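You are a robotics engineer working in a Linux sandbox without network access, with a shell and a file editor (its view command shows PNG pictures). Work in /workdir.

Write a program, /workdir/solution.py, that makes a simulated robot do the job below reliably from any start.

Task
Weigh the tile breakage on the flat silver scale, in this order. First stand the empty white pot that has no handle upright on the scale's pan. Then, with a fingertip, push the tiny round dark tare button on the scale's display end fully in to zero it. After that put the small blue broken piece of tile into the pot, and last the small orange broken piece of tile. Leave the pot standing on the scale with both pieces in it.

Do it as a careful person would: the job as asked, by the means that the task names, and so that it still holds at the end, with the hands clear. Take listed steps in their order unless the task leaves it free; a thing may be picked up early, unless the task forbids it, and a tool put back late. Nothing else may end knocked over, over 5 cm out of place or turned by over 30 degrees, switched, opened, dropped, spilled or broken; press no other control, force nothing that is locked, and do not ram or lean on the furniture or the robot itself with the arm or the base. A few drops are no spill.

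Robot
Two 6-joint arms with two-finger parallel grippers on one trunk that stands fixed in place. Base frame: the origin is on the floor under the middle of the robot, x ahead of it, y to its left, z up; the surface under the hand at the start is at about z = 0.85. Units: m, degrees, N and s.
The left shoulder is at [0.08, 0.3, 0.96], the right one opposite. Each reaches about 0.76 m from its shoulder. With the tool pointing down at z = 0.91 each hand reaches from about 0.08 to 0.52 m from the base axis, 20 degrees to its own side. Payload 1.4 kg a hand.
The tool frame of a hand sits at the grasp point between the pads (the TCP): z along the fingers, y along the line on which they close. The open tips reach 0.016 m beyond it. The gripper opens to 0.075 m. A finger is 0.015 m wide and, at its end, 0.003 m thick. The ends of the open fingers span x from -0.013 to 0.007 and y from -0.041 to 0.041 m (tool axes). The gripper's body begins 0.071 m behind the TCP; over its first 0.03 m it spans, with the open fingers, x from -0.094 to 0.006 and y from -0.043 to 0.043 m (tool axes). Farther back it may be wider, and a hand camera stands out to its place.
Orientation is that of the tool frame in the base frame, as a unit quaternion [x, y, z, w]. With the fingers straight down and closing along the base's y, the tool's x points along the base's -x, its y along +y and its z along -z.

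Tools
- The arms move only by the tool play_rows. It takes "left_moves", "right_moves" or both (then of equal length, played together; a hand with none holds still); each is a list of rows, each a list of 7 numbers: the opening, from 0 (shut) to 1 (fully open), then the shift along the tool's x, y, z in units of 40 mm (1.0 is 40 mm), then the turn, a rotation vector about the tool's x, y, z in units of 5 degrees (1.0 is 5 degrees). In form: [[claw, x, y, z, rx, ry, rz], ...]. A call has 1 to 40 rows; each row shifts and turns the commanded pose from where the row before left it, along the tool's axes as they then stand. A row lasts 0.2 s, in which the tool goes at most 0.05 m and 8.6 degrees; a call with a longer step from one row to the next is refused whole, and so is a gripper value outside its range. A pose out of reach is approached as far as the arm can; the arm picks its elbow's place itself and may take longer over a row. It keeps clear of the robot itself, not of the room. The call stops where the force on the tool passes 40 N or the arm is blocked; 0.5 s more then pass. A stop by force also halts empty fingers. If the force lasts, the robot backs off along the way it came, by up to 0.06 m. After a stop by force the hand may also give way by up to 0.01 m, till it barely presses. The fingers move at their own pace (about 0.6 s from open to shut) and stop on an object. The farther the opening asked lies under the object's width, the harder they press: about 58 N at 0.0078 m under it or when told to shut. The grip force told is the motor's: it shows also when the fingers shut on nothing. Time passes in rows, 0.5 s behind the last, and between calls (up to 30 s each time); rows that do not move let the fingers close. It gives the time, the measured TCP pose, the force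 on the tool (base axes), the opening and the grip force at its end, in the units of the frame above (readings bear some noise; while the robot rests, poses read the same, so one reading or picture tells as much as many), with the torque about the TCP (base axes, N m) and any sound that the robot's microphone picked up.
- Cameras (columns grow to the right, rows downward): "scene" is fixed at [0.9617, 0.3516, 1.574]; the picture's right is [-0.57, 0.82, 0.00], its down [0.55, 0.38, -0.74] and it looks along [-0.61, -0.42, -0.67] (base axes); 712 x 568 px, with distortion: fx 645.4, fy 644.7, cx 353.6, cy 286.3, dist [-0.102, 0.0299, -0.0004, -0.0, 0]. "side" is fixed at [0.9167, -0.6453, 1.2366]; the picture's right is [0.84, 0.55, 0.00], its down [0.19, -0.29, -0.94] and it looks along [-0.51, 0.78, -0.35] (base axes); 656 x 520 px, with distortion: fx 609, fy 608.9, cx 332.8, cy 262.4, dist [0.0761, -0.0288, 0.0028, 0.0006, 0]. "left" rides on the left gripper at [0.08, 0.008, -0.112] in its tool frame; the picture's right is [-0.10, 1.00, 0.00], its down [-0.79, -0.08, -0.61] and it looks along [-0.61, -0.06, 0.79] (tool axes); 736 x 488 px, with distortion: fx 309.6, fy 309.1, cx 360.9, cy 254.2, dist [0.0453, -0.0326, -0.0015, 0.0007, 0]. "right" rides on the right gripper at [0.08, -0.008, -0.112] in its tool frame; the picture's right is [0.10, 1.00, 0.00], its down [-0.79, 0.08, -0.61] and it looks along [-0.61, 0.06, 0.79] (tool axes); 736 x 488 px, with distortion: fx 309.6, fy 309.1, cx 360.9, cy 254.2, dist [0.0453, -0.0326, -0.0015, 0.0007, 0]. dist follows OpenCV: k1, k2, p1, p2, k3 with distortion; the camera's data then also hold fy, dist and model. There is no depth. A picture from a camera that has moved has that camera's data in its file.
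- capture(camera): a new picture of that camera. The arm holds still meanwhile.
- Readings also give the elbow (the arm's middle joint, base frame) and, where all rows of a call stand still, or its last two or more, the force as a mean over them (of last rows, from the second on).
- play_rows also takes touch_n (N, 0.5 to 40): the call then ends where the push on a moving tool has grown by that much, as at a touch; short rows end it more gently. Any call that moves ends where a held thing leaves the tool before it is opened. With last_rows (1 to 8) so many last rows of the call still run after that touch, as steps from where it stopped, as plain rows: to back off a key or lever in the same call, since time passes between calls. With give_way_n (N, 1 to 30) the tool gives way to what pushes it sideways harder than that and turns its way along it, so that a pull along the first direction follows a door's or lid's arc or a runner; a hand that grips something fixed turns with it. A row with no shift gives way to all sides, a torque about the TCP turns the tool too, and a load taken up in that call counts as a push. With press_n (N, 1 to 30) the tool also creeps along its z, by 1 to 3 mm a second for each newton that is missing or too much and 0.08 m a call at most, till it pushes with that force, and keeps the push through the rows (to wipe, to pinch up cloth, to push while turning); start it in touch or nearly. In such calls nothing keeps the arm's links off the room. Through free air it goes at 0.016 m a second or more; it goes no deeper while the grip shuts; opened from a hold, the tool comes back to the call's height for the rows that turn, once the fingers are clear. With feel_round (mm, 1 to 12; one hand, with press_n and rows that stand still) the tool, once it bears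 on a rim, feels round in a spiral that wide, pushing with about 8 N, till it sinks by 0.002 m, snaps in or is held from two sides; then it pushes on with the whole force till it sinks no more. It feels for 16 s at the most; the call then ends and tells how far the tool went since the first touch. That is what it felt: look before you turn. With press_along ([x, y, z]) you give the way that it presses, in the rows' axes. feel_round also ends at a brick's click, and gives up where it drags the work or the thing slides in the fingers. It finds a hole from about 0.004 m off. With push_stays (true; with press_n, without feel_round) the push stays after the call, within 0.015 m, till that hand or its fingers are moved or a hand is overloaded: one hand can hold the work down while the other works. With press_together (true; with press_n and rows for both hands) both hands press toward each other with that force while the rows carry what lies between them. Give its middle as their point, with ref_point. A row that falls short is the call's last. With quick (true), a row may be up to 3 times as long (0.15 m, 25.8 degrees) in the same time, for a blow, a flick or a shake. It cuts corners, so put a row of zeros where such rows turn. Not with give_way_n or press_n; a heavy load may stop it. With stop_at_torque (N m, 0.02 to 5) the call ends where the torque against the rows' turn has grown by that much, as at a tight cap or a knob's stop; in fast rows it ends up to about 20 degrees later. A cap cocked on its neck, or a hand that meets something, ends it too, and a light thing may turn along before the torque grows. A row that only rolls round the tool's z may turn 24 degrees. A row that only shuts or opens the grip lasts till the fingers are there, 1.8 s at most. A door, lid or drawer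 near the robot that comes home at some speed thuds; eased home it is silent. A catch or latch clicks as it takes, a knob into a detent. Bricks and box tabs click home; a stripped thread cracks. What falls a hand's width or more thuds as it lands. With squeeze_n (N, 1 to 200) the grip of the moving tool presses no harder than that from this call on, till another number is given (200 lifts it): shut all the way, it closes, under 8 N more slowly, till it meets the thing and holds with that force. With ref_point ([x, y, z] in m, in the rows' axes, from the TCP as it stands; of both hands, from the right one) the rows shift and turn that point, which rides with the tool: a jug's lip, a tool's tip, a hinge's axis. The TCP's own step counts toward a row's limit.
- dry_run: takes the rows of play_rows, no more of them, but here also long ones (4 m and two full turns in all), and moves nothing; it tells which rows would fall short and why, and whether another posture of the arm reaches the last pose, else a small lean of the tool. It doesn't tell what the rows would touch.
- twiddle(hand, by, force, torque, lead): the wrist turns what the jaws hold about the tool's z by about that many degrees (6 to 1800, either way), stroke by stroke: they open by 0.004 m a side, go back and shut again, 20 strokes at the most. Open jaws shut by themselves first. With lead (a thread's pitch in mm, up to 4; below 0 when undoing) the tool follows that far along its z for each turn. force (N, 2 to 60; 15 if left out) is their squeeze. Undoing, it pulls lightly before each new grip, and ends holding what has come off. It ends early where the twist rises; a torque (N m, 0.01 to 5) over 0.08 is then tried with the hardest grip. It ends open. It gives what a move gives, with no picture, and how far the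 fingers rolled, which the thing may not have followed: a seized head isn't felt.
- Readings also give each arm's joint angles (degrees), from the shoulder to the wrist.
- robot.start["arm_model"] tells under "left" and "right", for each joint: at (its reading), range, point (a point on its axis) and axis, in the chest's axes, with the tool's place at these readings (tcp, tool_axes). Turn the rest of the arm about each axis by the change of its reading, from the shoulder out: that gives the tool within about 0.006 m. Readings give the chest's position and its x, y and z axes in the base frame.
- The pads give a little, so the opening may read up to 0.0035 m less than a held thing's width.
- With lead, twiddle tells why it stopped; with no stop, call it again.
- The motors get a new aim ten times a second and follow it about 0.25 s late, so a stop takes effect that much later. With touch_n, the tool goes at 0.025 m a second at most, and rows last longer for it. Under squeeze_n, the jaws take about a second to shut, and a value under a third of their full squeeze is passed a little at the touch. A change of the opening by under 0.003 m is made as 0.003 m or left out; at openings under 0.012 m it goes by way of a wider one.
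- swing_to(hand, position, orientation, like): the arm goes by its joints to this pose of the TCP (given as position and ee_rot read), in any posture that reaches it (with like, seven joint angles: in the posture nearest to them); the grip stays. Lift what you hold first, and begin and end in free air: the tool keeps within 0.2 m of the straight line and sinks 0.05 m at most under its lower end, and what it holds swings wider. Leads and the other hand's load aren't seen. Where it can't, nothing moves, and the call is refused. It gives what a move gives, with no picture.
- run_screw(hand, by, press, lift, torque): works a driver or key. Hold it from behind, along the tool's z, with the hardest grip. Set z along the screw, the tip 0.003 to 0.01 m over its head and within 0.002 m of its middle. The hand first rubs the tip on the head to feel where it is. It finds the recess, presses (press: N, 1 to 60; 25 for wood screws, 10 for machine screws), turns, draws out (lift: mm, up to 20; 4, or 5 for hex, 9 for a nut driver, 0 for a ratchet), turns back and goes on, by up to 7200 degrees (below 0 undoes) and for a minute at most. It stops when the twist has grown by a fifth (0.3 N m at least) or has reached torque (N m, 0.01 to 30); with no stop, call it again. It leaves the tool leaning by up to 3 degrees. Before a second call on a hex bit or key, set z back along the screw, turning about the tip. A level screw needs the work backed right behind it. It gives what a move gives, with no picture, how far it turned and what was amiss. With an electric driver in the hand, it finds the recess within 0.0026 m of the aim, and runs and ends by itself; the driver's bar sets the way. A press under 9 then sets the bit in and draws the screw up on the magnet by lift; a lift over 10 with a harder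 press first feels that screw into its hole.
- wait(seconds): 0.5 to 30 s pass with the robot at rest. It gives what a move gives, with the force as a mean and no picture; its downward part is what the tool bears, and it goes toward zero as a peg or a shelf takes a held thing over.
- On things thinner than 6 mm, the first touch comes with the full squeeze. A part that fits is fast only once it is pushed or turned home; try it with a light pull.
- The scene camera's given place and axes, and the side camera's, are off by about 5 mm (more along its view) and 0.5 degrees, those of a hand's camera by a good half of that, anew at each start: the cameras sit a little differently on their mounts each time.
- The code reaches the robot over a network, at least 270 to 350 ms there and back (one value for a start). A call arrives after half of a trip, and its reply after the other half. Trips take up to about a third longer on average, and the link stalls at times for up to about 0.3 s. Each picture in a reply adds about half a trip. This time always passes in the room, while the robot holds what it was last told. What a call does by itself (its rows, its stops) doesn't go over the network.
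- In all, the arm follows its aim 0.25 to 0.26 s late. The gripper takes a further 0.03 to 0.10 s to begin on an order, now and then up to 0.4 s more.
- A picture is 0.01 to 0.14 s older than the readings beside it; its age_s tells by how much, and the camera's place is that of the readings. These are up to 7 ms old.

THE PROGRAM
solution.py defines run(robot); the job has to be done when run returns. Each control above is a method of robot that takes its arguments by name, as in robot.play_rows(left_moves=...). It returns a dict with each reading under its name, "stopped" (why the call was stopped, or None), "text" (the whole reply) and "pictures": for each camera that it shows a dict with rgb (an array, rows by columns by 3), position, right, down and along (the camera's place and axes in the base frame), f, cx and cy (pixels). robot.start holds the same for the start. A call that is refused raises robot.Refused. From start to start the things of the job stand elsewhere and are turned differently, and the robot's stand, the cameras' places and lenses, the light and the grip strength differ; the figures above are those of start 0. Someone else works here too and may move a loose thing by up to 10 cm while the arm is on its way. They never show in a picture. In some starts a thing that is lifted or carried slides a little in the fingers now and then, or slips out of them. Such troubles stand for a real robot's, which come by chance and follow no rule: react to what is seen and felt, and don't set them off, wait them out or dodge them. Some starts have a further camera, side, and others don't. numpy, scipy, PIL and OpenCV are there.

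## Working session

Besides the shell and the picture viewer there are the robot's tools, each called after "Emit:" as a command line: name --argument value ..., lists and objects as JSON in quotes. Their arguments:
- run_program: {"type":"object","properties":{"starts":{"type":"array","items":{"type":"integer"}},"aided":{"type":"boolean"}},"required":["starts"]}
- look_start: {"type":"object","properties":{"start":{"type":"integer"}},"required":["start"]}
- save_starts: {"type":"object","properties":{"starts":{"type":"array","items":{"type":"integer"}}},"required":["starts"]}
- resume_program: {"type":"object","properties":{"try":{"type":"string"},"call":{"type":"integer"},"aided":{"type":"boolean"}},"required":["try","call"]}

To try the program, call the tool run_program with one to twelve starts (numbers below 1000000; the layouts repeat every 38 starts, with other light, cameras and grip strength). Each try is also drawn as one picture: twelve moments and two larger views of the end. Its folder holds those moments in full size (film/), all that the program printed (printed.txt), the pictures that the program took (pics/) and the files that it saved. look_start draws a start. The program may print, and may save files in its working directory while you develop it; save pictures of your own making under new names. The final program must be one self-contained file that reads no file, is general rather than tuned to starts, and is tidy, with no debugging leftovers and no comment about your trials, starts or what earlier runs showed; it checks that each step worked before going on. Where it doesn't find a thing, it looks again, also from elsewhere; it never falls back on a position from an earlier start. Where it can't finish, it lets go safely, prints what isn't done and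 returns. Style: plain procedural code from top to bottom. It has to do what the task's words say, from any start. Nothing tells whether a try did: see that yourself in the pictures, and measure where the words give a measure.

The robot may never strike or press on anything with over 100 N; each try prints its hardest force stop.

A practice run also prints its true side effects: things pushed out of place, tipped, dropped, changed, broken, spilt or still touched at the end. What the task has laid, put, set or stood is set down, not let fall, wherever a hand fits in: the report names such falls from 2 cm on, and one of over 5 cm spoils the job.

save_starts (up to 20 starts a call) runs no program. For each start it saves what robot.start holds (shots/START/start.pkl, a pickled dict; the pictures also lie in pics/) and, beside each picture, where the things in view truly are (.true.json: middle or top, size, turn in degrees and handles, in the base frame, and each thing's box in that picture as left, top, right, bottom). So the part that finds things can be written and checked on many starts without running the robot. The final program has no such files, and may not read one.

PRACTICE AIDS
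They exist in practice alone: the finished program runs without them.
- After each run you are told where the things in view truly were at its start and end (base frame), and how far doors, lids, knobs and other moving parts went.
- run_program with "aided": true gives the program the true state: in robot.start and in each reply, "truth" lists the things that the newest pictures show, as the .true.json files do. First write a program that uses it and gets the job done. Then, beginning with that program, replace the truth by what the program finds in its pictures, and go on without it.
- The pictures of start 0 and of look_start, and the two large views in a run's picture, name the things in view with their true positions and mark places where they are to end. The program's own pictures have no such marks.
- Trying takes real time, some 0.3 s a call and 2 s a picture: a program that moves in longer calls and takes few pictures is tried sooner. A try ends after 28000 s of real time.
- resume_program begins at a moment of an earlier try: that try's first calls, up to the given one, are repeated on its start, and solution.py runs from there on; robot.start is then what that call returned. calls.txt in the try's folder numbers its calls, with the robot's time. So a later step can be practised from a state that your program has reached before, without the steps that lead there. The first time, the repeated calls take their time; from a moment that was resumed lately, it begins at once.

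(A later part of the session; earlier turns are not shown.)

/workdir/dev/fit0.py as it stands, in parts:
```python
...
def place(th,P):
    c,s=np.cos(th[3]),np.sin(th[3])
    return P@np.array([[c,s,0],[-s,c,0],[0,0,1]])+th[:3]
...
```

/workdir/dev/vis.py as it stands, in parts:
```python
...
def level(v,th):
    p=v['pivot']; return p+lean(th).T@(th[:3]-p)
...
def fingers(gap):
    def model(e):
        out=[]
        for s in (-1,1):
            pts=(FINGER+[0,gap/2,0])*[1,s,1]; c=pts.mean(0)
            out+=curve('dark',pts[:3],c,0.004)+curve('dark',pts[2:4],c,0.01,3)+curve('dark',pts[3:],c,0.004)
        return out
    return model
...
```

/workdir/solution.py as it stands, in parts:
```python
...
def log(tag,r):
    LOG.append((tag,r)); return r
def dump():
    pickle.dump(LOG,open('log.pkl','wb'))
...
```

```bash
cd /workdir; mkdir -p src; cat > src/10_head.py <<'E'
"""Weigh the tile breakage: pot on the scale, tare, blue piece in, orange piece in.

The fixed cameras tell roughly where things are. Each last approach is steered by
fitting the thing's outline in the hand's own camera, which is first calibrated
against the fingers. Lengths are in metres, angles in radians unless named otherwise.

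A thing's pose is [x, y, z, yaw, lean about x, lean about y]. In a hand camera the lean
also takes up the difference between the hand's true and its read orientation.
"""
from types import SimpleNamespace

import cv2
import numpy as np
from scipy.spatial.transform import Rotation

UP = np.array([0.0, 0.0, 1.0])
BENCH = 0.85

# The pot; its origin is the middle of the rim.
POT_HEIGHT, POT_RIM, POT_WALL, POT_TAPER, POT_FLOOR = 0.115, 0.050, 0.004, 0.068, 0.007
# The scale; its origin is the tare button, x points away from the display end.
SCALE_HEIGHT = 0.018
SCALE_MIDDLE, SCALE_HALF = np.array([0.087, 0.055, 0.0]), np.array([0.1095, 0.0846])
PAN_MIDDLE = np.array([0.104, 0.055, 0.0])
BUTTON_RADIUS, BUTTON_RISE = 0.0091, 0.003
DISPLAY = np.array([[-12.5, 24.8, 0], [-12.5, 85.2, 0], [12, 85.2, 0], [12, 24.8, 0]]) / 1000
# A piece of tile; its origin is on the top face, x runs along the longest side.
PIECE_HEIGHT = 0.018
PIECE = np.array([[-32.5, -22, 0], [32.6, -22, 0], [9.7, 21.8, 0], [-24.5, 11, 0]]) / 1000

# A finger's outline as its camera sees it, in tool axes, with y from the pad's face.
OPEN = 0.075
FINGER = np.array([[6.7, 19.2, -40.1], [6.7, 7.3, -11.6], [6.7, 2.5, 15.1], [6.7, 0, 15.1],
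                   [-5.4, 0, 14.9], [-22.9, 0, -8.1], [-38.2, 0, -33.1]]) / 1000
TIP = FINGER[3]

# How each kind of outline shows in the channels brightness, greenness and warmth.
GAINS = {"edge": (10, 0, 0), "ridge": (14, 0, 0), "crease": (14, 0, 0), "bright": (12, 0, 0),
         "dark": (-5, 0, 0), "finger": (-8, 0, 0), "green": (0, 25, 0),
         "blue": (0, 0, -5), "orange": (0, 0, 5)}


class GiveUp(Exception):
    """The job cannot go on."""


# ---------------------------------------------------------------- geometry

def unit(v):
    return v / (np.linalg.norm(v, axis=-1, keepdims=True) + 1e-12)


def turn(vector):
    return cv2.Rodrigues(np.asarray(vector, float))[0]


def turn_between(start, end):
    """Rotation vector, in base axes, that takes one orientation to the other."""
    return Rotation.from_matrix(end @ start.T).as_rotvec()


def lean_of(pose):
    return turn([pose[4], pose[5], 0.0])


def axes_of(pose):
    return lean_of(pose) @ turn(pose[3] * UP)


def placed(pose, points):
    return points @ axes_of(pose).T + pose[:3]


def tool_axes(heading, tilt):
    """Fingers down, tilted towards the heading, and closing on a level line."""
    return turn(heading * UP) @ turn([0.0, np.pi - tilt, 0.0])


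def grid(half, step, heights=(0.0,)):
    steps = np.arange(-half, half + 1e-9, step)
    return np.array(np.meshgrid(steps, steps, heights)).reshape(3, -1).T


E
cat > src/20_motion.py <<'E'
# ---------------------------------------------------------------- the arms

def arm_of(start, hand):
    """The six moving joints of an arm, in the base frame."""
    model = start["arm_model"][hand]
    chest, axes = np.array(start["chest position"]), np.array(start["chest axes"])
    used = [i for i, (low, high) in enumerate(model["range"]) if high > low]
    return SimpleNamespace(
        at=np.radians(model["at"])[used], limits=np.radians(model["range"])[used],
        points=np.array(model["point"])[used] @ axes + chest,
        directions=unit(np.array(model["axis"])[used] @ axes),
        tcp=np.array(model["tcp"]) @ axes + chest,
        tool=Rotation.from_matrix((np.array(model["tool_axes"]) @ axes).T).as_matrix())


def in_reach(rig, hand, position, axes):
    """Whether the arm gets to a pose with some degrees to spare at every joint."""
    arm = rig.arms[hand]
    low, high = arm.limits[:, 0] + 0.06, arm.limits[:, 1] - 0.06
    low[2] = 0.42  # a nearly straight elbow follows small corrections badly
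    angles = np.clip(arm.at, low, high)
    for _ in range(30):
        rotation, shift, points, directions = np.eye(3), np.zeros(3), [], []
        for point, direction, change in zip(arm.points, arm.directions, angles - arm.at):
            points.append(rotation @ point + shift)
            directions.append(rotation @ direction)
            rotation = rotation @ turn(direction * change)
            shift = points[-1] - rotation @ point
        tcp = rotation @ arm.tcp + shift
        error = np.r_[position - tcp, 0.3 * turn_between(rotation @ arm.tool, axes)]
        if np.linalg.norm(error) < 5e-4:
            return True
        directions = np.array(directions)
        jacobian = np.r_[np.cross(directions, tcp - np.array(points)).T, 0.3 * directions.T]
        step = np.linalg.solve(jacobian.T @ jacobian + 2e-5 * np.eye(6), jacobian.T @ error)
        angles = np.clip(angles + step / max(1.0, np.abs(step).max() / 0.4), low, high)
    return False


def bearing(rig, hand, position):
    """Heading from the shoulder to a place."""
    x, y = position[:2] - rig.arms[hand].points[0, :2]
    return np.arctan2(y, x)


def least_tilt(rig, hand, positions, from_degrees):
    """The smallest forward tilt of the tool with which the arm reaches all these places."""
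    for tilt in np.radians(np.arange(from_degrees, 72, 2)):
        if all(in_reach(rig, hand, p, tool_axes(bearing(rig, hand, p), tilt)) for p in positions):
            return tilt
    raise GiveUp(f"a place is out of the {hand} arm's reach")


def easy_axes(rig, hand, position, from_degrees=15):
    return tool_axes(bearing(rig, hand, position), least_tilt(rig, hand, [position], from_degrees))


def tool_pose(rig, hand):
    return (np.array(rig.reading[hand + "_position"]),
            Rotation.from_quat(rig.reading[hand + "_ee_rot"]).as_matrix())


def gap(rig, hand):
    return rig.reading[hand + "_finger_gap"]


def play(rig, hand, shift, rotation, step=0.025, **options):
    """Shift and turn the commanded pose (base axes). Returns why it stopped early, or None."""
    position, axes = rig.command[hand]
    count = int(np.ceil(max(np.linalg.norm(shift) / step, np.linalg.norm(rotation) / (4 * step), 1)))
    rows = []
    for _ in range(count):
        rows.append([rig.opening[hand] / OPEN, *(axes.T @ shift / count / 0.04),
                     *(np.degrees(axes.T @ rotation) / count / 5)])
        axes = turn(rotation / count) @ axes
    rig.command[hand] = (position + shift, axes)
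    for first in range(0, count, 40):
        moves = np.array(rows[first:first + 40]).tolist()
        rig.reading = rig.robot.play_rows(**{hand + "_moves": moves}, **options)
        if rig.reading["stopped"]:
            break
    lag = np.linalg.norm(tool_pose(rig, hand)[0] - rig.command[hand][0])
    if rig.reading["stopped"] or lag > 0.025:
        rig.command[hand] = tool_pose(rig, hand)
    return rig.reading["stopped"]


def move(rig, hand, position, axes=None, step=0.025, **options):
    """Go straight to a pose, to within the joints' friction."""
    start, start_axes = rig.command[hand]
    rotation = np.zeros(3) if axes is None else turn_between(start_axes, axes)
    return play(rig, hand, position - start, rotation, step, **options)


def settle(rig, hand, position, axes, within=0.0015, **options):
    """Go to a pose nearby, correcting by the readings until the tool is there."""
    for attempt in range(6):
        now, now_axes = tool_pose(rig, hand)
        if np.linalg.norm(position - now) < within and attempt:
            break
        stopped = play(rig, hand, position - now, turn_between(now_axes, axes), 0.01, **options)
        if stopped:
            return stopped
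    return None


def set_fingers(rig, hand, opening, **options):
    rig.opening[hand] = float(np.clip(opening, 0.0, OPEN))
    rows = [[rig.opening[hand] / OPEN, 0, 0, 0, 0, 0, 0]] * 3
    rig.reading = rig.robot.play_rows(**{hand + "_moves": rows}, **options)


E
cat > src/30_vision.py <<'E'
# ---------------------------------------------------------------- pictures

def make_view(picture):
    """An undistorted picture with its camera. The fourth channel marks usable pixels."""
    lens = np.array([[picture["f"], 0, picture["cx"]],
                     [0, picture.get("fy", picture["f"]), picture["cy"]], [0, 0, 1.0]])
    distortion = np.array(picture.get("dist", np.zeros(5)), float)
    rgb = cv2.undistort(picture["rgb"], lens, distortion)
    usable = cv2.undistort(np.ones(rgb.shape[:2], np.float32), lens, distortion) > 0.99
    usable = cv2.erode(usable.astype(np.uint8), np.ones((5, 5), np.uint8), borderValue=0)
    red, green, blue = cv2.split(np.log(cv2.GaussianBlur(rgb.astype(np.float32), (0, 0), 0.7) + 15))
    channels = np.dstack([(red + green + blue) / 3, green - 0.6 * red - 0.4 * blue, red - blue, usable])
    axes = Rotation.from_matrix(np.array([picture[k] for k in ("right", "down", "along")]).T)
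    return SimpleNamespace(channels=channels.astype(np.float32), lens=lens, axes=axes.as_matrix(),
                           position=np.array(picture["position"]), tool=None)


def pixels(view, points):
    seen = (points - view.position) @ view.axes @ view.lens.T
    return seen[..., :2] / np.maximum(seen[..., 2:], 1e-3)


def sample(view, at):
    return cv2.remap(view.channels, np.clip(at, -9, 9999).astype(np.float32), None, cv2.INTER_LINEAR)


def calibrate_mount(rig, hand, view):
    """Find how the hand's camera truly sits, from where it shows the fingers."""
    position, axes = tool_pose(rig, hand)
    local = SimpleNamespace(channels=view.channels, lens=view.lens, axes=axes.T @ view.axes,
                            position=axes.T @ (view.position - position))
    outline = finger_outline(gap(rig, hand))
    shifts = grid(0.01, 0.00125, np.arange(-0.01, 0.0101, 0.00125))
    start = np.r_[shifts[scores(local, outline, np.zeros(6), shifts, 2.5).argmax()], 0, 0, 0]
    pose, quality = refine(local, outline, start, np.zeros(6), np.full(6, 0.003))
    if quality > rig.mounts[hand].quality:
        rig.mounts[hand] = SimpleNamespace(pose=pose, quality=quality)


def look(rig, camera):
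    """A new view. A hand's camera is corrected for its mount, and the gripper is masked."""
    view = make_view(rig.robot.capture(camera=camera)["pictures"][camera])
    if camera not in rig.arms:
        return view
    if rig.mounts[camera].quality < 0.95 and gap(rig, camera) > OPEN - 0.001:
        calibrate_mount(rig, camera, view)
    position, axes = view.tool = tool_pose(rig, camera)
    mount = rig.mounts[camera].pose
    correction = axes @ axes_of(mount).T @ axes.T
    view.axes = correction @ view.axes
    view.position = position + correction @ (view.position - position - axes @ mount[:3])
    half = gap(rig, camera) / 2
    root = [[0.007, 0.024, -0.045], [0.007, 0.025, -0.066], [-0.06, 0, -0.066], [-0.06, 0.025, -0.066]]
    body = [[x, y, z] for x, z in ((0.007, -0.056), (-0.09, -0.066), (0.03, -0.09)) for y in (0.01, -half)]
    mask = np.zeros(view.channels.shape[:2], np.uint8)
    for part in (FINGER[1:6], np.r_[FINGER[[1, 5]], root], np.array(body)):
        for side in (-1, 1):
            corners = pixels(view, (part + [0, half, 0]) * [1, side, 1] @ axes.T + position)
            cv2.fillConvexPoly(mask, cv2.convexHull(np.round(corners).astype(np.int32)), 1)
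    view.channels[..., 3] *= 1 - cv2.dilate(mask, np.ones((7, 7), np.uint8))
    return view


# ---------------------------------------------------------------- outlines
# An outline is a function of the eye's place in the thing's own axes. It lists marks:
# (kind, point, direction of the line there, a point on the line's inner side, weight).

def line(kind, corners, inside, spacing, weight=1.0):
    marks = []
    for a, b in zip(corners[:-1], corners[1:]):
        count = max(1, round(np.linalg.norm(b - a) / spacing))
        marks += [(kind, a + (i + 0.5) / count * (b - a), b - a, inside, weight) for i in range(count)]
    return marks


def arc(middle, radius, first=0.0, last=2 * np.pi, count=16):
    angles = np.linspace(first, last, count + 1)
    radius = radius / np.cos((last - first) / count / 2)
    return middle + radius * np.c_[np.cos(angles), np.sin(angles), 0 * angles]


def finger_outline(opening):
    marks = []
    for side in (-1, 1):
        corners = (FINGER + [0, opening / 2, 0]) * [1, side, 1]
        for part, weight in ((corners[:3], 1), (corners[2:4], 3), (corners[3:], 1)):
            marks += line("finger", part, corners.mean(0), 0.004, weight)
    return lambda eye: marks


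def pot_outline(eye):
    outer = POT_RIM + 0.0014
    towards = np.arctan2(eye[1], eye[0])
    spread = np.arccos(np.clip((outer + POT_TAPER * eye[2]) / np.hypot(eye[0], eye[1]), -1, 0.98))
    marks = line("ridge", arc(0 * UP, POT_RIM, count=48), 0 * UP, 1)
    for angle in (towards - spread, towards + spread):
        out = np.array([np.cos(angle), np.sin(angle), 0])
        flank = [out * (outer - POT_TAPER * depth) - depth * UP for depth in (0.008, 0.1)]
        marks += line("edge", flank, -0.05 * UP, 0.008, 0.6)
    foot = arc(-0.1114 * UP, 0.0432, towards - 0.8 * spread, towards + 0.8 * spread, 12)
    return marks + line("bright", foot, -0.08 * UP, 1, 0.8)


def button_outline(eye):
    return line("dark", arc(0 * UP, BUTTON_RADIUS), 0 * UP, 1, 1.5)


def scale_outline(eye):
    rounding = 0.018
    corners = np.vstack([
        arc(SCALE_MIDDLE + np.r_[signs * (SCALE_HALF - rounding), -0.0024], rounding,
            k * np.pi / 2, (k + 1) * np.pi / 2, 3)
        for k, signs in enumerate(np.array([[1, 1], [-1, 1], [-1, -1], [1, -1]]))])
    return (button_outline(eye) + line("green", DISPLAY[[0, 1, 2, 3, 0]], DISPLAY.mean(0), 0.005)
            + line("edge", np.r_[corners, corners[:1]], SCALE_MIDDLE, 0.012, 0.5))


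def piece_outline(colour):
    def outline(eye):
        following, down = np.roll(PIECE, -1, 0), -PIECE_HEIGHT * UP
        facing = np.sum(unit(np.cross(following - PIECE, UP)) * unit(eye - PIECE), 1) > 0.03
        marks = []
        for i, (a, b) in enumerate(zip(PIECE, following)):
            if facing[i]:
                marks += line("crease", [a, b], 0 * UP, 0.004, 0.6)
                marks += line(colour, [a + down, b + down], down / 2, 0.004)
            else:
                marks += line(colour, [a, b], down / 2, 0.004)
            if facing[i] != facing[i - 1]:
                marks += line(colour, [a, a + down], down / 2, 0.004)
        return marks
    return outline


# ---------------------------------------------------------------- fitting outlines

def draw_marks(view, outline, pose):
    """An outline's marks in a view, with their outward normals in the picture."""
    kinds, *rest = zip(*outline((view.position - pose[:3]) @ axes_of(pose)))
    points, directions, insides, weights = (np.array(values, float) for values in rest)
    at = pixels(view, placed(pose, points))
    normals = unit(pixels(view, placed(pose, points + 1e-4 * unit(directions))) - at)[:, ::-1] * [1, -1]
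    normals[np.sum(normals * (at - pixels(view, placed(pose, insides))), 1) < 0] *= -1
    distance = np.linalg.norm(pose[:3] - view.position)
    return SimpleNamespace(kinds=np.array(kinds), gains=np.array([GAINS[k] for k in kinds], np.float32),
                           points=points, weights=weights, at=at, normals=normals,
                           ridge_width=np.clip(0.0024 * view.lens[0, 0] / distance, 2, 4))


def strength(view, marks, at, width):
    """How clearly each mark shows at these pixels (1 is clear), and whether it can be seen."""
    ridge_mark = marks.kinds == "ridge"
    across = marks.normals * np.where(ridge_mark, max(width, marks.ridge_width), width)[:, None]
    inner, middle, outer = (sample(view, at + side * across) for side in (-1, 0, 1))
    step = np.sum((inner - outer)[..., :3] * marks.gains, -1)
    beside = (np.maximum(inner, outer) + (inner + outer) / 2)[..., 0] / 2
    ridge = (middle[..., 0] - beside) * marks.gains[:, 0]
    value = np.where(marks.kinds == "edge", np.abs(step), np.where(ridge_mark, ridge, step))
    value = np.where(marks.kinds == "crease", np.maximum(np.abs(step) / 2, 2 * ridge), value)
    visible = np.minimum(inner[..., 3], outer[..., 3]) > 0.99
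    return np.maximum(value, 0) * visible, visible


def scores(view, outline, pose, shifts, width):
    """How well the outline fits at each shift of the pose."""
    marks = draw_marks(view, outline, pose)
    value, visible = strength(view, marks, pixels(view, placed(pose, marks.points) + shifts[:, None]), width)
    return np.where(visible, np.minimum(value, 1), 0.2) @ marks.weights / marks.weights.sum()


def nearest_lines(view, marks, reach):
    """For each mark: pixels to the best line near it, its clearness, and whether it is in sight."""
    offsets = np.arange(-2 * reach, 2 * reach + 0.01, 0.5)
    value, visible = strength(view, marks, marks.at + offsets[:, None, None] * marks.normals, 1.2)
    inner = value[1:-1]
    peaks = (inner >= value[:-2]) & (inner > value[2:]) & visible[:-2] & visible[2:]
    merit = peaks * np.minimum(inner, np.sqrt(inner)) * np.exp(-0.5 * (offsets[1:-1, None] / reach) ** 2)
    best, each = merit.argmax(0) + 1, np.arange(value.shape[1])
    a, b, c = (value[best + k, each] for k in (-1, 0, 1))
    offset = offsets[best] + 0.25 * np.clip((c - a) / np.maximum(2 * b - a - c, 1e-6), -1, 1)
    return offset, np.minimum(b, 1) * (merit.max(0) > 0), visible[len(offsets) // 2]


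def refine(view, outline, pose, prior, spread, reaches=(6, 3.5, 2, 1.5)):
    """Pull the outline onto the picture's lines. Returns the pose and a quality from 0 to 1."""
    for reach in reaches:
        marks = draw_marks(view, outline, pose)
        offset, clearness, _ = nearest_lines(view, marks, reach)
        moved = [pixels(view, placed(pose + 1e-5 * d, marks.points)) - marks.at for d in np.eye(6)]
        jacobian = np.sum(np.array(moved) * marks.normals, 2).T / 1e-5
        change = np.zeros(6)
        for _ in range(4):
            weight = marks.weights * clearness / (1 + (2 * (offset - jacobian @ change) / reach) ** 2)
            change = np.linalg.solve(jacobian.T @ (weight[:, None] * jacobian) + np.diag(spread ** -2.0),
                                     jacobian.T @ (weight * offset) + (prior - pose) / spread ** 2)
        pose = pose + change
    marks = draw_marks(view, outline, pose)
    offset, clearness, visible = nearest_lines(view, marks, 1.5)
    support = marks.weights @ (clearness * np.exp(-0.5 * (offset / 1.2) ** 2))
    return pose, support / max(marks.weights @ visible, 0.6 * marks.weights.sum())


def fit(view, outline, guess, half=0.024, yaws=(0.0,)):
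    """Find a thing within `half` of a guess. Returns its pose and the fit's quality."""
    by_hand = view.tool is not None
    spread = np.array([0.05, 0.05, 0.012, 0.2, 0.05, 0.05] if by_hand else [0.05, 0.05, 0.003, 0.2, 0.01, 0.01])
    shifts = grid(half, 0.003, np.arange(-0.012, 0.013, 0.006) if by_hand else (0.0,))
    starts = []
    for yaw in yaws:
        start = guess + [0, 0, 0, yaw, 0, 0]
        score = scores(view, outline, start, shifts, 3.0 if by_hand else 2.0)
        starts += [(score[k], start + np.r_[shifts[k], 0, 0, 0]) for k in np.argsort(-score)[:3]]
    starts = [start for _, start in sorted(starts, key=lambda entry: -entry[0])[:5]]
    best = max((refine(view, outline, start, np.r_[guess[:3], start[3], guess[4:]], spread) for start in starts),
               key=lambda result: result[1])
    jolts = np.random.default_rng(0).normal(size=(8 if by_hand else 0, 6)) * [0.001, 0.001, 0.001, 0.03, 0.04, 0.04]
    for jolt in jolts:
        again = refine(view, outline, best[0] + jolt, np.r_[guess[:3], best[0][3], guess[4:]], spread)
        best = max(best, again, key=lambda result: result[1])
    return best


def levelled(view, pose):
    """A pose seen by a hand, turned about the TCP so that it stands level."""
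    tcp = view.tool[0]
    return np.r_[tcp + lean_of(pose).T @ (pose[:3] - tcp), pose[3], 0, 0]


E
cat > dev/wrap.py <<'E'


# ---- development wrapper
import pickle as _pk, time as _tm
_LOG=[]
_NOTES=[]
def dbg(*a):
    _NOTES.append(f'[{len(_LOG)}] '+' '.join(str(np.round(x,4).tolist()) if isinstance(x,(np.ndarray,float)) else str(x) for x in a))
class _Spy:
    def __init__(s,r): s._r=r; s.start=r.start; s.Refused=r.Refused
    def __getattr__(s,n):
        f=getattr(s._r,n)
        def g(**k):
            r=f(**k); _LOG.append((n,k,r))
            if r.get('stopped'): dbg('STOPPED',r['stopped'])
            return r
        return g
_run=run
def run(robot):
    _LOG.append(('start',{},robot.start))
    try: _run(_Spy(robot))
    finally:
        _pk.dump(_LOG,open('log.pkl','wb')); open('notes.txt','w').write('\n'.join(_NOTES)+'\n')
E
cat > dev/e3.py <<'E'
def make_rig(robot):
    rig = SimpleNamespace(robot=robot, reading=robot.start, arms={}, command={}, opening={}, mounts={})
    for hand in ("left", "right"):
        rig.arms[hand] = arm_of(robot.start, hand)
        rig.command[hand] = tool_pose(rig, hand)
        rig.opening[hand] = OPEN
        rig.mounts[hand] = SimpleNamespace(pose=np.zeros(6), quality=0.0)
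    return rig
def st(rig,h,tag):
    p,R=tool_pose(rig,h); dbg(tag,'p',p,'lag',np.round((p-rig.command[h][0])*1000,1),'F',rig.reading[h+'_wrist_force'],'gap',gap(rig,h),rig.reading[h+'_gripper_force'],rig.reading['text'].split('chest axes')[1].split('\n')[1:])
def park(rig,h):
    p=np.array([0.28,0.45 if h=='left' else -0.45,1.04]); move(rig,h,p,easy_axes(rig,h,p))
def up(rig,h,z=1.04):
    p=np.r_[tool_pose(rig,h)[0][:2],z]; move(rig,h,p,easy_axes(rig,h,p))
def along(a): return np.array([np.cos(a),np.sin(a),0])
def run(robot):
    rig=make_rig(robot); tr=robot.start['truth']
    get=lambda n:[t for t in tr if t['name']==n]
    pot=np.r_[get('mixing pot')[0]['centre'][:2],0.965,0,0,0]
    scale=np.r_[get('kitchen scale tare button')[0]['centre'][:2],0.868,0,0,0]
    for h in ('left','right'): up(rig,h); park(rig,h)
    h='left'
    goal=placed(scale,PAN_MIDDLE+[-0.01,0,POT_HEIGHT])
    p=pot[:3]-0.08*along(bearing(rig,h,pot))+0.09*UP; move(rig,h,p,easy_axes(rig,h,p,20))
    v=look(rig,h); ps,q=fit(v,pot_outline,pot); pot=levelled(v,ps); dbg('pot',pot,ps[4:],q,rig.mounts[h].quality)
    tilt=least_tilt(rig,h,[goal+0.015*UP,pot[:3]+0.03*UP],30); dbg('tilt',np.degrees(tilt))
    hd=bearing(rig,h,pot); side=along(hd+np.pi/2)
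    off=side*POT_RIM+along(hd)*0.004-0.008*UP
    set_fingers(rig,h,0.04)
    move(rig,h,pot[:3]+off+0.045*UP,tool_axes(hd,tilt)); st(rig,h,'hover')
    v=look(rig,h); ps,q=fit(v,pot_outline,pot,0.012); pot=levelled(v,ps); dbg('pot',pot,ps[4:],q)
    R=lean_of(ps)@tool_axes(hd,tilt)
    settle(rig,h,pot[:3]+off+0.02*UP,R,0.002); st(rig,h,'near')
    settle(rig,h,pot[:3]+off,R,0.002,touch_n=8); st(rig,h,'at'); look(rig,h)
    set_fingers(rig,h,0,squeeze_n=30); st(rig,h,'shut'); look(rig,h); look(rig,'side')
    p0=tool_pose(rig,h)[0]
    move(rig,h,p0+0.043*UP,step=0.01); st(rig,h,'lifted'); look(rig,h); look(rig,'side')
    dh=bearing(rig,h,goal)-hd; tg=goal+turn(dh*UP)@off+(pot[2]-0.965)*UP
    move(rig,h,tg+0.025*UP,turn(dh*UP)@R,step=0.015); st(rig,h,'over'); look(rig,h); look(rig,'side')
    move(rig,h,tg-0.015*UP,step=0.003,touch_n=4); st(rig,h,'down'); dbg('tg',tg); look(rig,'side')
    set_fingers(rig,h,0.03); st(rig,h,'open')
    move(rig,h,tool_pose(rig,h)[0]+0.045*UP-0.01*along(hd+dh),step=0.01); st(rig,h,'off')
    p=tool_pose(rig,h)[0]+0.02*UP-0.1*along(hd+dh); move(rig,h,p); park(rig,h)
    h='right'
    p=scale[:3]-0.03*along(bearing(rig,h,scale))+0.14*UP; move(rig,h,p,easy_axes(rig,h,p,25))
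    v=look(rig,h); ps,q=fit(v,scale_outline,scale); scale=levelled(v,ps); dbg('scale',scale,ps[4:],q)
    set_fingers(rig,h,0)
    R=tool_axes(bearing(rig,h,scale),np.radians(35))
    move(rig,h,scale[:3]-R@TIP+0.03*UP,R); st(rig,h,'hover')
    v=look(rig,h); ps,q=fit(v,scale_outline,scale,0.012); scale=levelled(v,ps); dbg('scale',scale,ps[4:],q)
    settle(rig,h,scale[:3]-R@TIP+0.012*UP,R); st(rig,h,'near')
    v=look(rig,h); ps,q=fit(v,scale_outline,scale,0.006); scale=levelled(v,ps); dbg('scale',scale,ps[4:],q,'tip',v.tool[0]+v.tool[1]@TIP-scale[:3])
    play(rig,h,-0.025*UP,np.zeros(3),0.003,touch_n=6); st(rig,h,'pressed')
    v=look(rig,h); ps,q=fit(v,scale_outline,scale,0.006); scale=levelled(v,ps); dbg('scale',scale,ps[4:],q,'tip',v.tool[0]+v.tool[1]@TIP-scale[:3])
    move(rig,h,tool_pose(rig,h)[0]+0.05*UP); look(rig,h); up(rig,h); park(rig,h); look(rig,'scene')
E
cat src/10_head.py src/20_motion.py src/30_vision.py dev/e3.py dev/wrap.py > solution.py
```

```text
(no output)
```

Emit:
run_program --starts '[0]' --aided true

```text
start 0: the program ran to its end; ended at 67 s after 43 calls; force stops 0; side effects: none; picture: runs/005_start0/film.png
truly, at the start (base frame, m): mixing pot middle [0.544, 0.225, 0.908], turned -106.0 degrees; kitchen scale pan top [0.558, -0.05, 0.868], turned -90.0 degrees; kitchen scale tare button middle [0.454, -0.105, 0.869], slid to -0.0 (shut 0.0, open 0.002); broken tile piece middle [0.48, -0.191, 0.859], turned -13.0 degrees; broken tile piece middle [0.593, -0.26, 0.859], turned 11.0 degrees; kitchen scale middle [0.54, -0.05, 0.859], turned -90.0 degrees; tool drawer middle [0.638, 0.475, 0.698], slid to 0.0 (shut 0.0, open 0.36); sanding block middle [0.75, -0.37, 0.865], turned -5.0 degrees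; cloth drawer middle [0.638, -0.07, 0.698], slid to 0.0 (shut 0.0, open 0.36); sample drawer middle [0.638, -0.54, 0.698], slid to 0.0 (shut 0.0, open 0.36); hand mould middle [0.79, 0.32, 0.867], turned -90.0 degrees; sponge middle [0.74, -0.5, 0.866]; flower tile middle [0.77, -0.15, 0.859], turned -92.0 degrees; ring stencil middle [0.78, 0.1, 0.883], turned -86.0 degrees; paint brush middle [0.57, -0.7, 0.858], turned -85.0 degrees; unpressed blue-faced cake middle [0.77, 0.55, 0.863], turned -87.0 degrees
truly, at the end (base frame, m): mixing pot middle [0.554, -0.029, 0.926], turned -128.0 degrees; kitchen scale pan top [0.558, -0.05, 0.868], turned -90.0 degrees; kitchen scale tare button middle [0.454, -0.105, 0.869], slid to -0.0 (shut 0.0, open 0.002); broken tile piece middle [0.48, -0.191, 0.859], turned -13.0 degrees; broken tile piece middle [0.593, -0.26, 0.859], turned 11.0 degrees; paint brush middle [0.57, -0.7, 0.858], turned -85.0 degrees
truly, parts that move: kitchen scale tare button slides from 0 (shut) to 2 (open) mm: -0 at the start, -0 to 0.6 on the way, -0 at the end; tool drawer slides from 0 (shut) to 360 (open) mm: 0 at the start, 0 to 0 on the way, 0 at the end; cloth drawer slides from 0 (shut) to 360 (open) mm: 0 at the start, 0 to 0 on the way, 0 at the end; sample drawer slides from 0 (shut) to 360 (open) mm: 0 at the start, 0 to 0 on the way, 0 at the end
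```

```bash
cd /workdir; ls; ls runs src dev; cat src/10_head.py src/20_motion.py
```

```text
dev
pics
runs
shots
solution.py
src
start0
dev:
calfing.py
calpiece.py
calpot.py
calscale.py
cam.py
e1.py
e2.py
e3.py
explib.py
fit0.py
kin.py
m1.png
m2.png
m3.png
mont.py
summ.py
t1.py
t2.py
t3.py
tips.pkl
tips.py
vis.py
wrap.py

runs:
003_start0
004_start1
004_start12
004_start15
004_start20
004_start31
004_start6
005_start0

src:
10_head.py
20_motion.py
30_vision.py
"""Weigh the tile breakage: pot on the scale, tare, blue piece in, orange piece in.

The fixed cameras tell roughly where things are. Each last approach is steered by
fitting the thing's outline in the hand's own camera, which is first calibrated
against the fingers. Lengths are in metres, angles in radians unless named otherwise.

A thing's pose is [x, y, z, yaw, lean about x, lean about y]. In a hand camera the lean
also takes up the difference between the hand's true and its read orientation.
"""
from types import SimpleNamespace

import cv2
import numpy as np
from scipy.spatial.transform import Rotation

UP = np.array([0.0, 0.0, 1.0])
BENCH = 0.85

# The pot; its origin is the middle of the rim.
POT_HEIGHT, POT_RIM, POT_WALL, POT_TAPER, POT_FLOOR = 0.115, 0.050, 0.004, 0.068, 0.007
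# The scale; its origin is the tare button, x points away from the display end.
SCALE_HEIGHT = 0.018
SCALE_MIDDLE, SCALE_HALF = np.array([0.087, 0.055, 0.0]), np.array([0.1095, 0.0846])
PAN_MIDDLE = np.array([0.104, 0.055, 0.0])
BUTTON_RADIUS, BUTTON_RISE = 0.0091, 0.003
DISPLAY = np.array([[-12.5, 24.8, 0], [-12.5, 85.2, 0], [12, 85.2, 0], [12, 24.8, 0]]) / 1000
# A piece of tile; its origin is on the top face, x runs along the longest side.
PIECE_HEIGHT = 0.018
PIECE = np.array([[-32.5, -22, 0], [32.6, -22, 0], [9.7, 21.8, 0], [-24.5, 11, 0]]) / 1000

# A finger's outline as its camera sees it, in tool axes, with y from the pad's face.
OPEN = 0.075
FINGER = np.array([[6.7, 19.2, -40.1], [6.7, 7.3, -11.6], [6.7, 2.5, 15.1], [6.7, 0, 15.1],
                   [-5.4, 0, 14.9], [-22.9, 0, -8.1], [-38.2, 0, -33.1]]) / 1000
TIP = FINGER[3]

# How each kind of outline shows in the channels brightness, greenness and warmth.
GAINS = {"edge": (10, 0, 0), "ridge": (14, 0, 0), "crease": (14, 0, 0), "bright": (12, 0, 0),
         "dark": (-5, 0, 0), "finger": (-8, 0, 0), "green": (0, 25, 0),
         "blue": (0, 0, -5), "orange": (0, 0, 5)}


class GiveUp(Exception):
    """The job cannot go on."""


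# ---------------------------------------------------------------- geometry

def unit(v):
    return v / (np.linalg.norm(v, axis=-1, keepdims=True) + 1e-12)


def turn(vector):
    return cv2.Rodrigues(np.asarray(vector, float))[0]


def turn_between(start, end):
    """Rotation vector, in base axes, that takes one orientation to the other."""
    return Rotation.from_matrix(end @ start.T).as_rotvec()


def lean_of(pose):
    return turn([pose[4], pose[5], 0.0])


def axes_of(pose):
    return lean_of(pose) @ turn(pose[3] * UP)


def placed(pose, points):
    return points @ axes_of(pose).T + pose[:3]


def tool_axes(heading, tilt):
    """Fingers down, tilted towards the heading, and closing on a level line."""
    return turn(heading * UP) @ turn([0.0, np.pi - tilt, 0.0])


def grid(half, step, heights=(0.0,)):
    steps = np.arange(-half, half + 1e-9, step)
    return np.array(np.meshgrid(steps, steps, heights)).reshape(3, -1).T


# ---------------------------------------------------------------- the arms

def arm_of(start, hand):
    """The six moving joints of an arm, in the base frame."""
    model = start["arm_model"][hand]
    chest, axes = np.array(start["chest position"]), np.array(start["chest axes"])
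    used = [i for i, (low, high) in enumerate(model["range"]) if high > low]
    return SimpleNamespace(
        at=np.radians(model["at"])[used], limits=np.radians(model["range"])[used],
        points=np.array(model["point"])[used] @ axes + chest,
        directions=unit(np.array(model["axis"])[used] @ axes),
        tcp=np.array(model["tcp"]) @ axes + chest,
        tool=Rotation.from_matrix((np.array(model["tool_axes"]) @ axes).T).as_matrix())


def in_reach(rig, hand, position, axes):
    """Whether the arm gets to a pose with some degrees to spare at every joint."""
    arm = rig.arms[hand]
    low, high = arm.limits[:, 0] + 0.06, arm.limits[:, 1] - 0.06
    low[2] = 0.42  # a nearly straight elbow follows small corrections badly
    angles = np.clip(arm.at, low, high)
    for _ in range(30):
        rotation, shift, points, directions = np.eye(3), np.zeros(3), [], []
        for point, direction, change in zip(arm.points, arm.directions, angles - arm.at):
            points.append(rotation @ point + shift)
            directions.append(rotation @ direction)
            rotation = rotation @ turn(direction * change)
            shift = points[-1] - rotation @ point
        tcp = rotation @ arm.tcp + shift
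        error = np.r_[position - tcp, 0.3 * turn_between(rotation @ arm.tool, axes)]
        if np.linalg.norm(error) < 5e-4:
            return True
        directions = np.array(directions)
        jacobian = np.r_[np.cross(directions, tcp - np.array(points)).T, 0.3 * directions.T]
        step = np.linalg.solve(jacobian.T @ jacobian + 2e-5 * np.eye(6), jacobian.T @ error)
        angles = np.clip(angles + step / max(1.0, np.abs(step).max() / 0.4), low, high)
    return False


def bearing(rig, hand, position):
    """Heading from the shoulder to a place."""
    x, y = position[:2] - rig.arms[hand].points[0, :2]
    return np.arctan2(y, x)


def least_tilt(rig, hand, positions, from_degrees):
    """The smallest forward tilt of the tool with which the arm reaches all these places."""
    for tilt in np.radians(np.arange(from_degrees, 72, 2)):
        if all(in_reach(rig, hand, p, tool_axes(bearing(rig, hand, p), tilt)) for p in positions):
            return tilt
    raise GiveUp(f"a place is out of the {hand} arm's reach")


def easy_axes(rig, hand, position, from_degrees=15):
    return tool_axes(bearing(rig, hand, position), least_tilt(rig, hand, [position], from_degrees))


def tool_pose(rig, hand):
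    return (np.array(rig.reading[hand + "_position"]),
            Rotation.from_quat(rig.reading[hand + "_ee_rot"]).as_matrix())


def gap(rig, hand):
    return rig.reading[hand + "_finger_gap"]


def play(rig, hand, shift, rotation, step=0.025, **options):
    """Shift and turn the commanded pose (base axes). Returns why it stopped early, or None."""
    position, axes = rig.command[hand]
    count = int(np.ceil(max(np.linalg.norm(shift) / step, np.linalg.norm(rotation) / (4 * step), 1)))
    rows = []
    for _ in range(count):
        rows.append([rig.opening[hand] / OPEN, *(axes.T @ shift / count / 0.04),
                     *(np.degrees(axes.T @ rotation) / count / 5)])
        axes = turn(rotation / count) @ axes
    rig.command[hand] = (position + shift, axes)
    for first in range(0, count, 40):
        moves = np.array(rows[first:first + 40]).tolist()
        rig.reading = rig.robot.play_rows(**{hand + "_moves": moves}, **options)
        if rig.reading["stopped"]:
            break
    lag = np.linalg.norm(tool_pose(rig, hand)[0] - rig.command[hand][0])
    if rig.reading["stopped"] or lag > 0.025:
        rig.command[hand] = tool_pose(rig, hand)
    return rig.reading["stopped"]


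def move(rig, hand, position, axes=None, step=0.025, **options):
    """Go straight to a pose, to within the joints' friction."""
    start, start_axes = rig.command[hand]
    rotation = np.zeros(3) if axes is None else turn_between(start_axes, axes)
    return play(rig, hand, position - start, rotation, step, **options)


def settle(rig, hand, position, axes, within=0.0015, **options):
    """Go to a pose nearby, correcting by the readings until the tool is there."""
    for attempt in range(6):
        now, now_axes = tool_pose(rig, hand)
        if np.linalg.norm(position - now) < within and attempt:
            break
        stopped = play(rig, hand, position - now, turn_between(now_axes, axes), 0.01, **options)
        if stopped:
            return stopped
    return None


def set_fingers(rig, hand, opening, **options):
    rig.opening[hand] = float(np.clip(opening, 0.0, OPEN))
    rows = [[rig.opening[hand] / OPEN, 0, 0, 0, 0, 0, 0]] * 3
    rig.reading = rig.robot.play_rows(**{hand + "_moves": rows}, **options)
```

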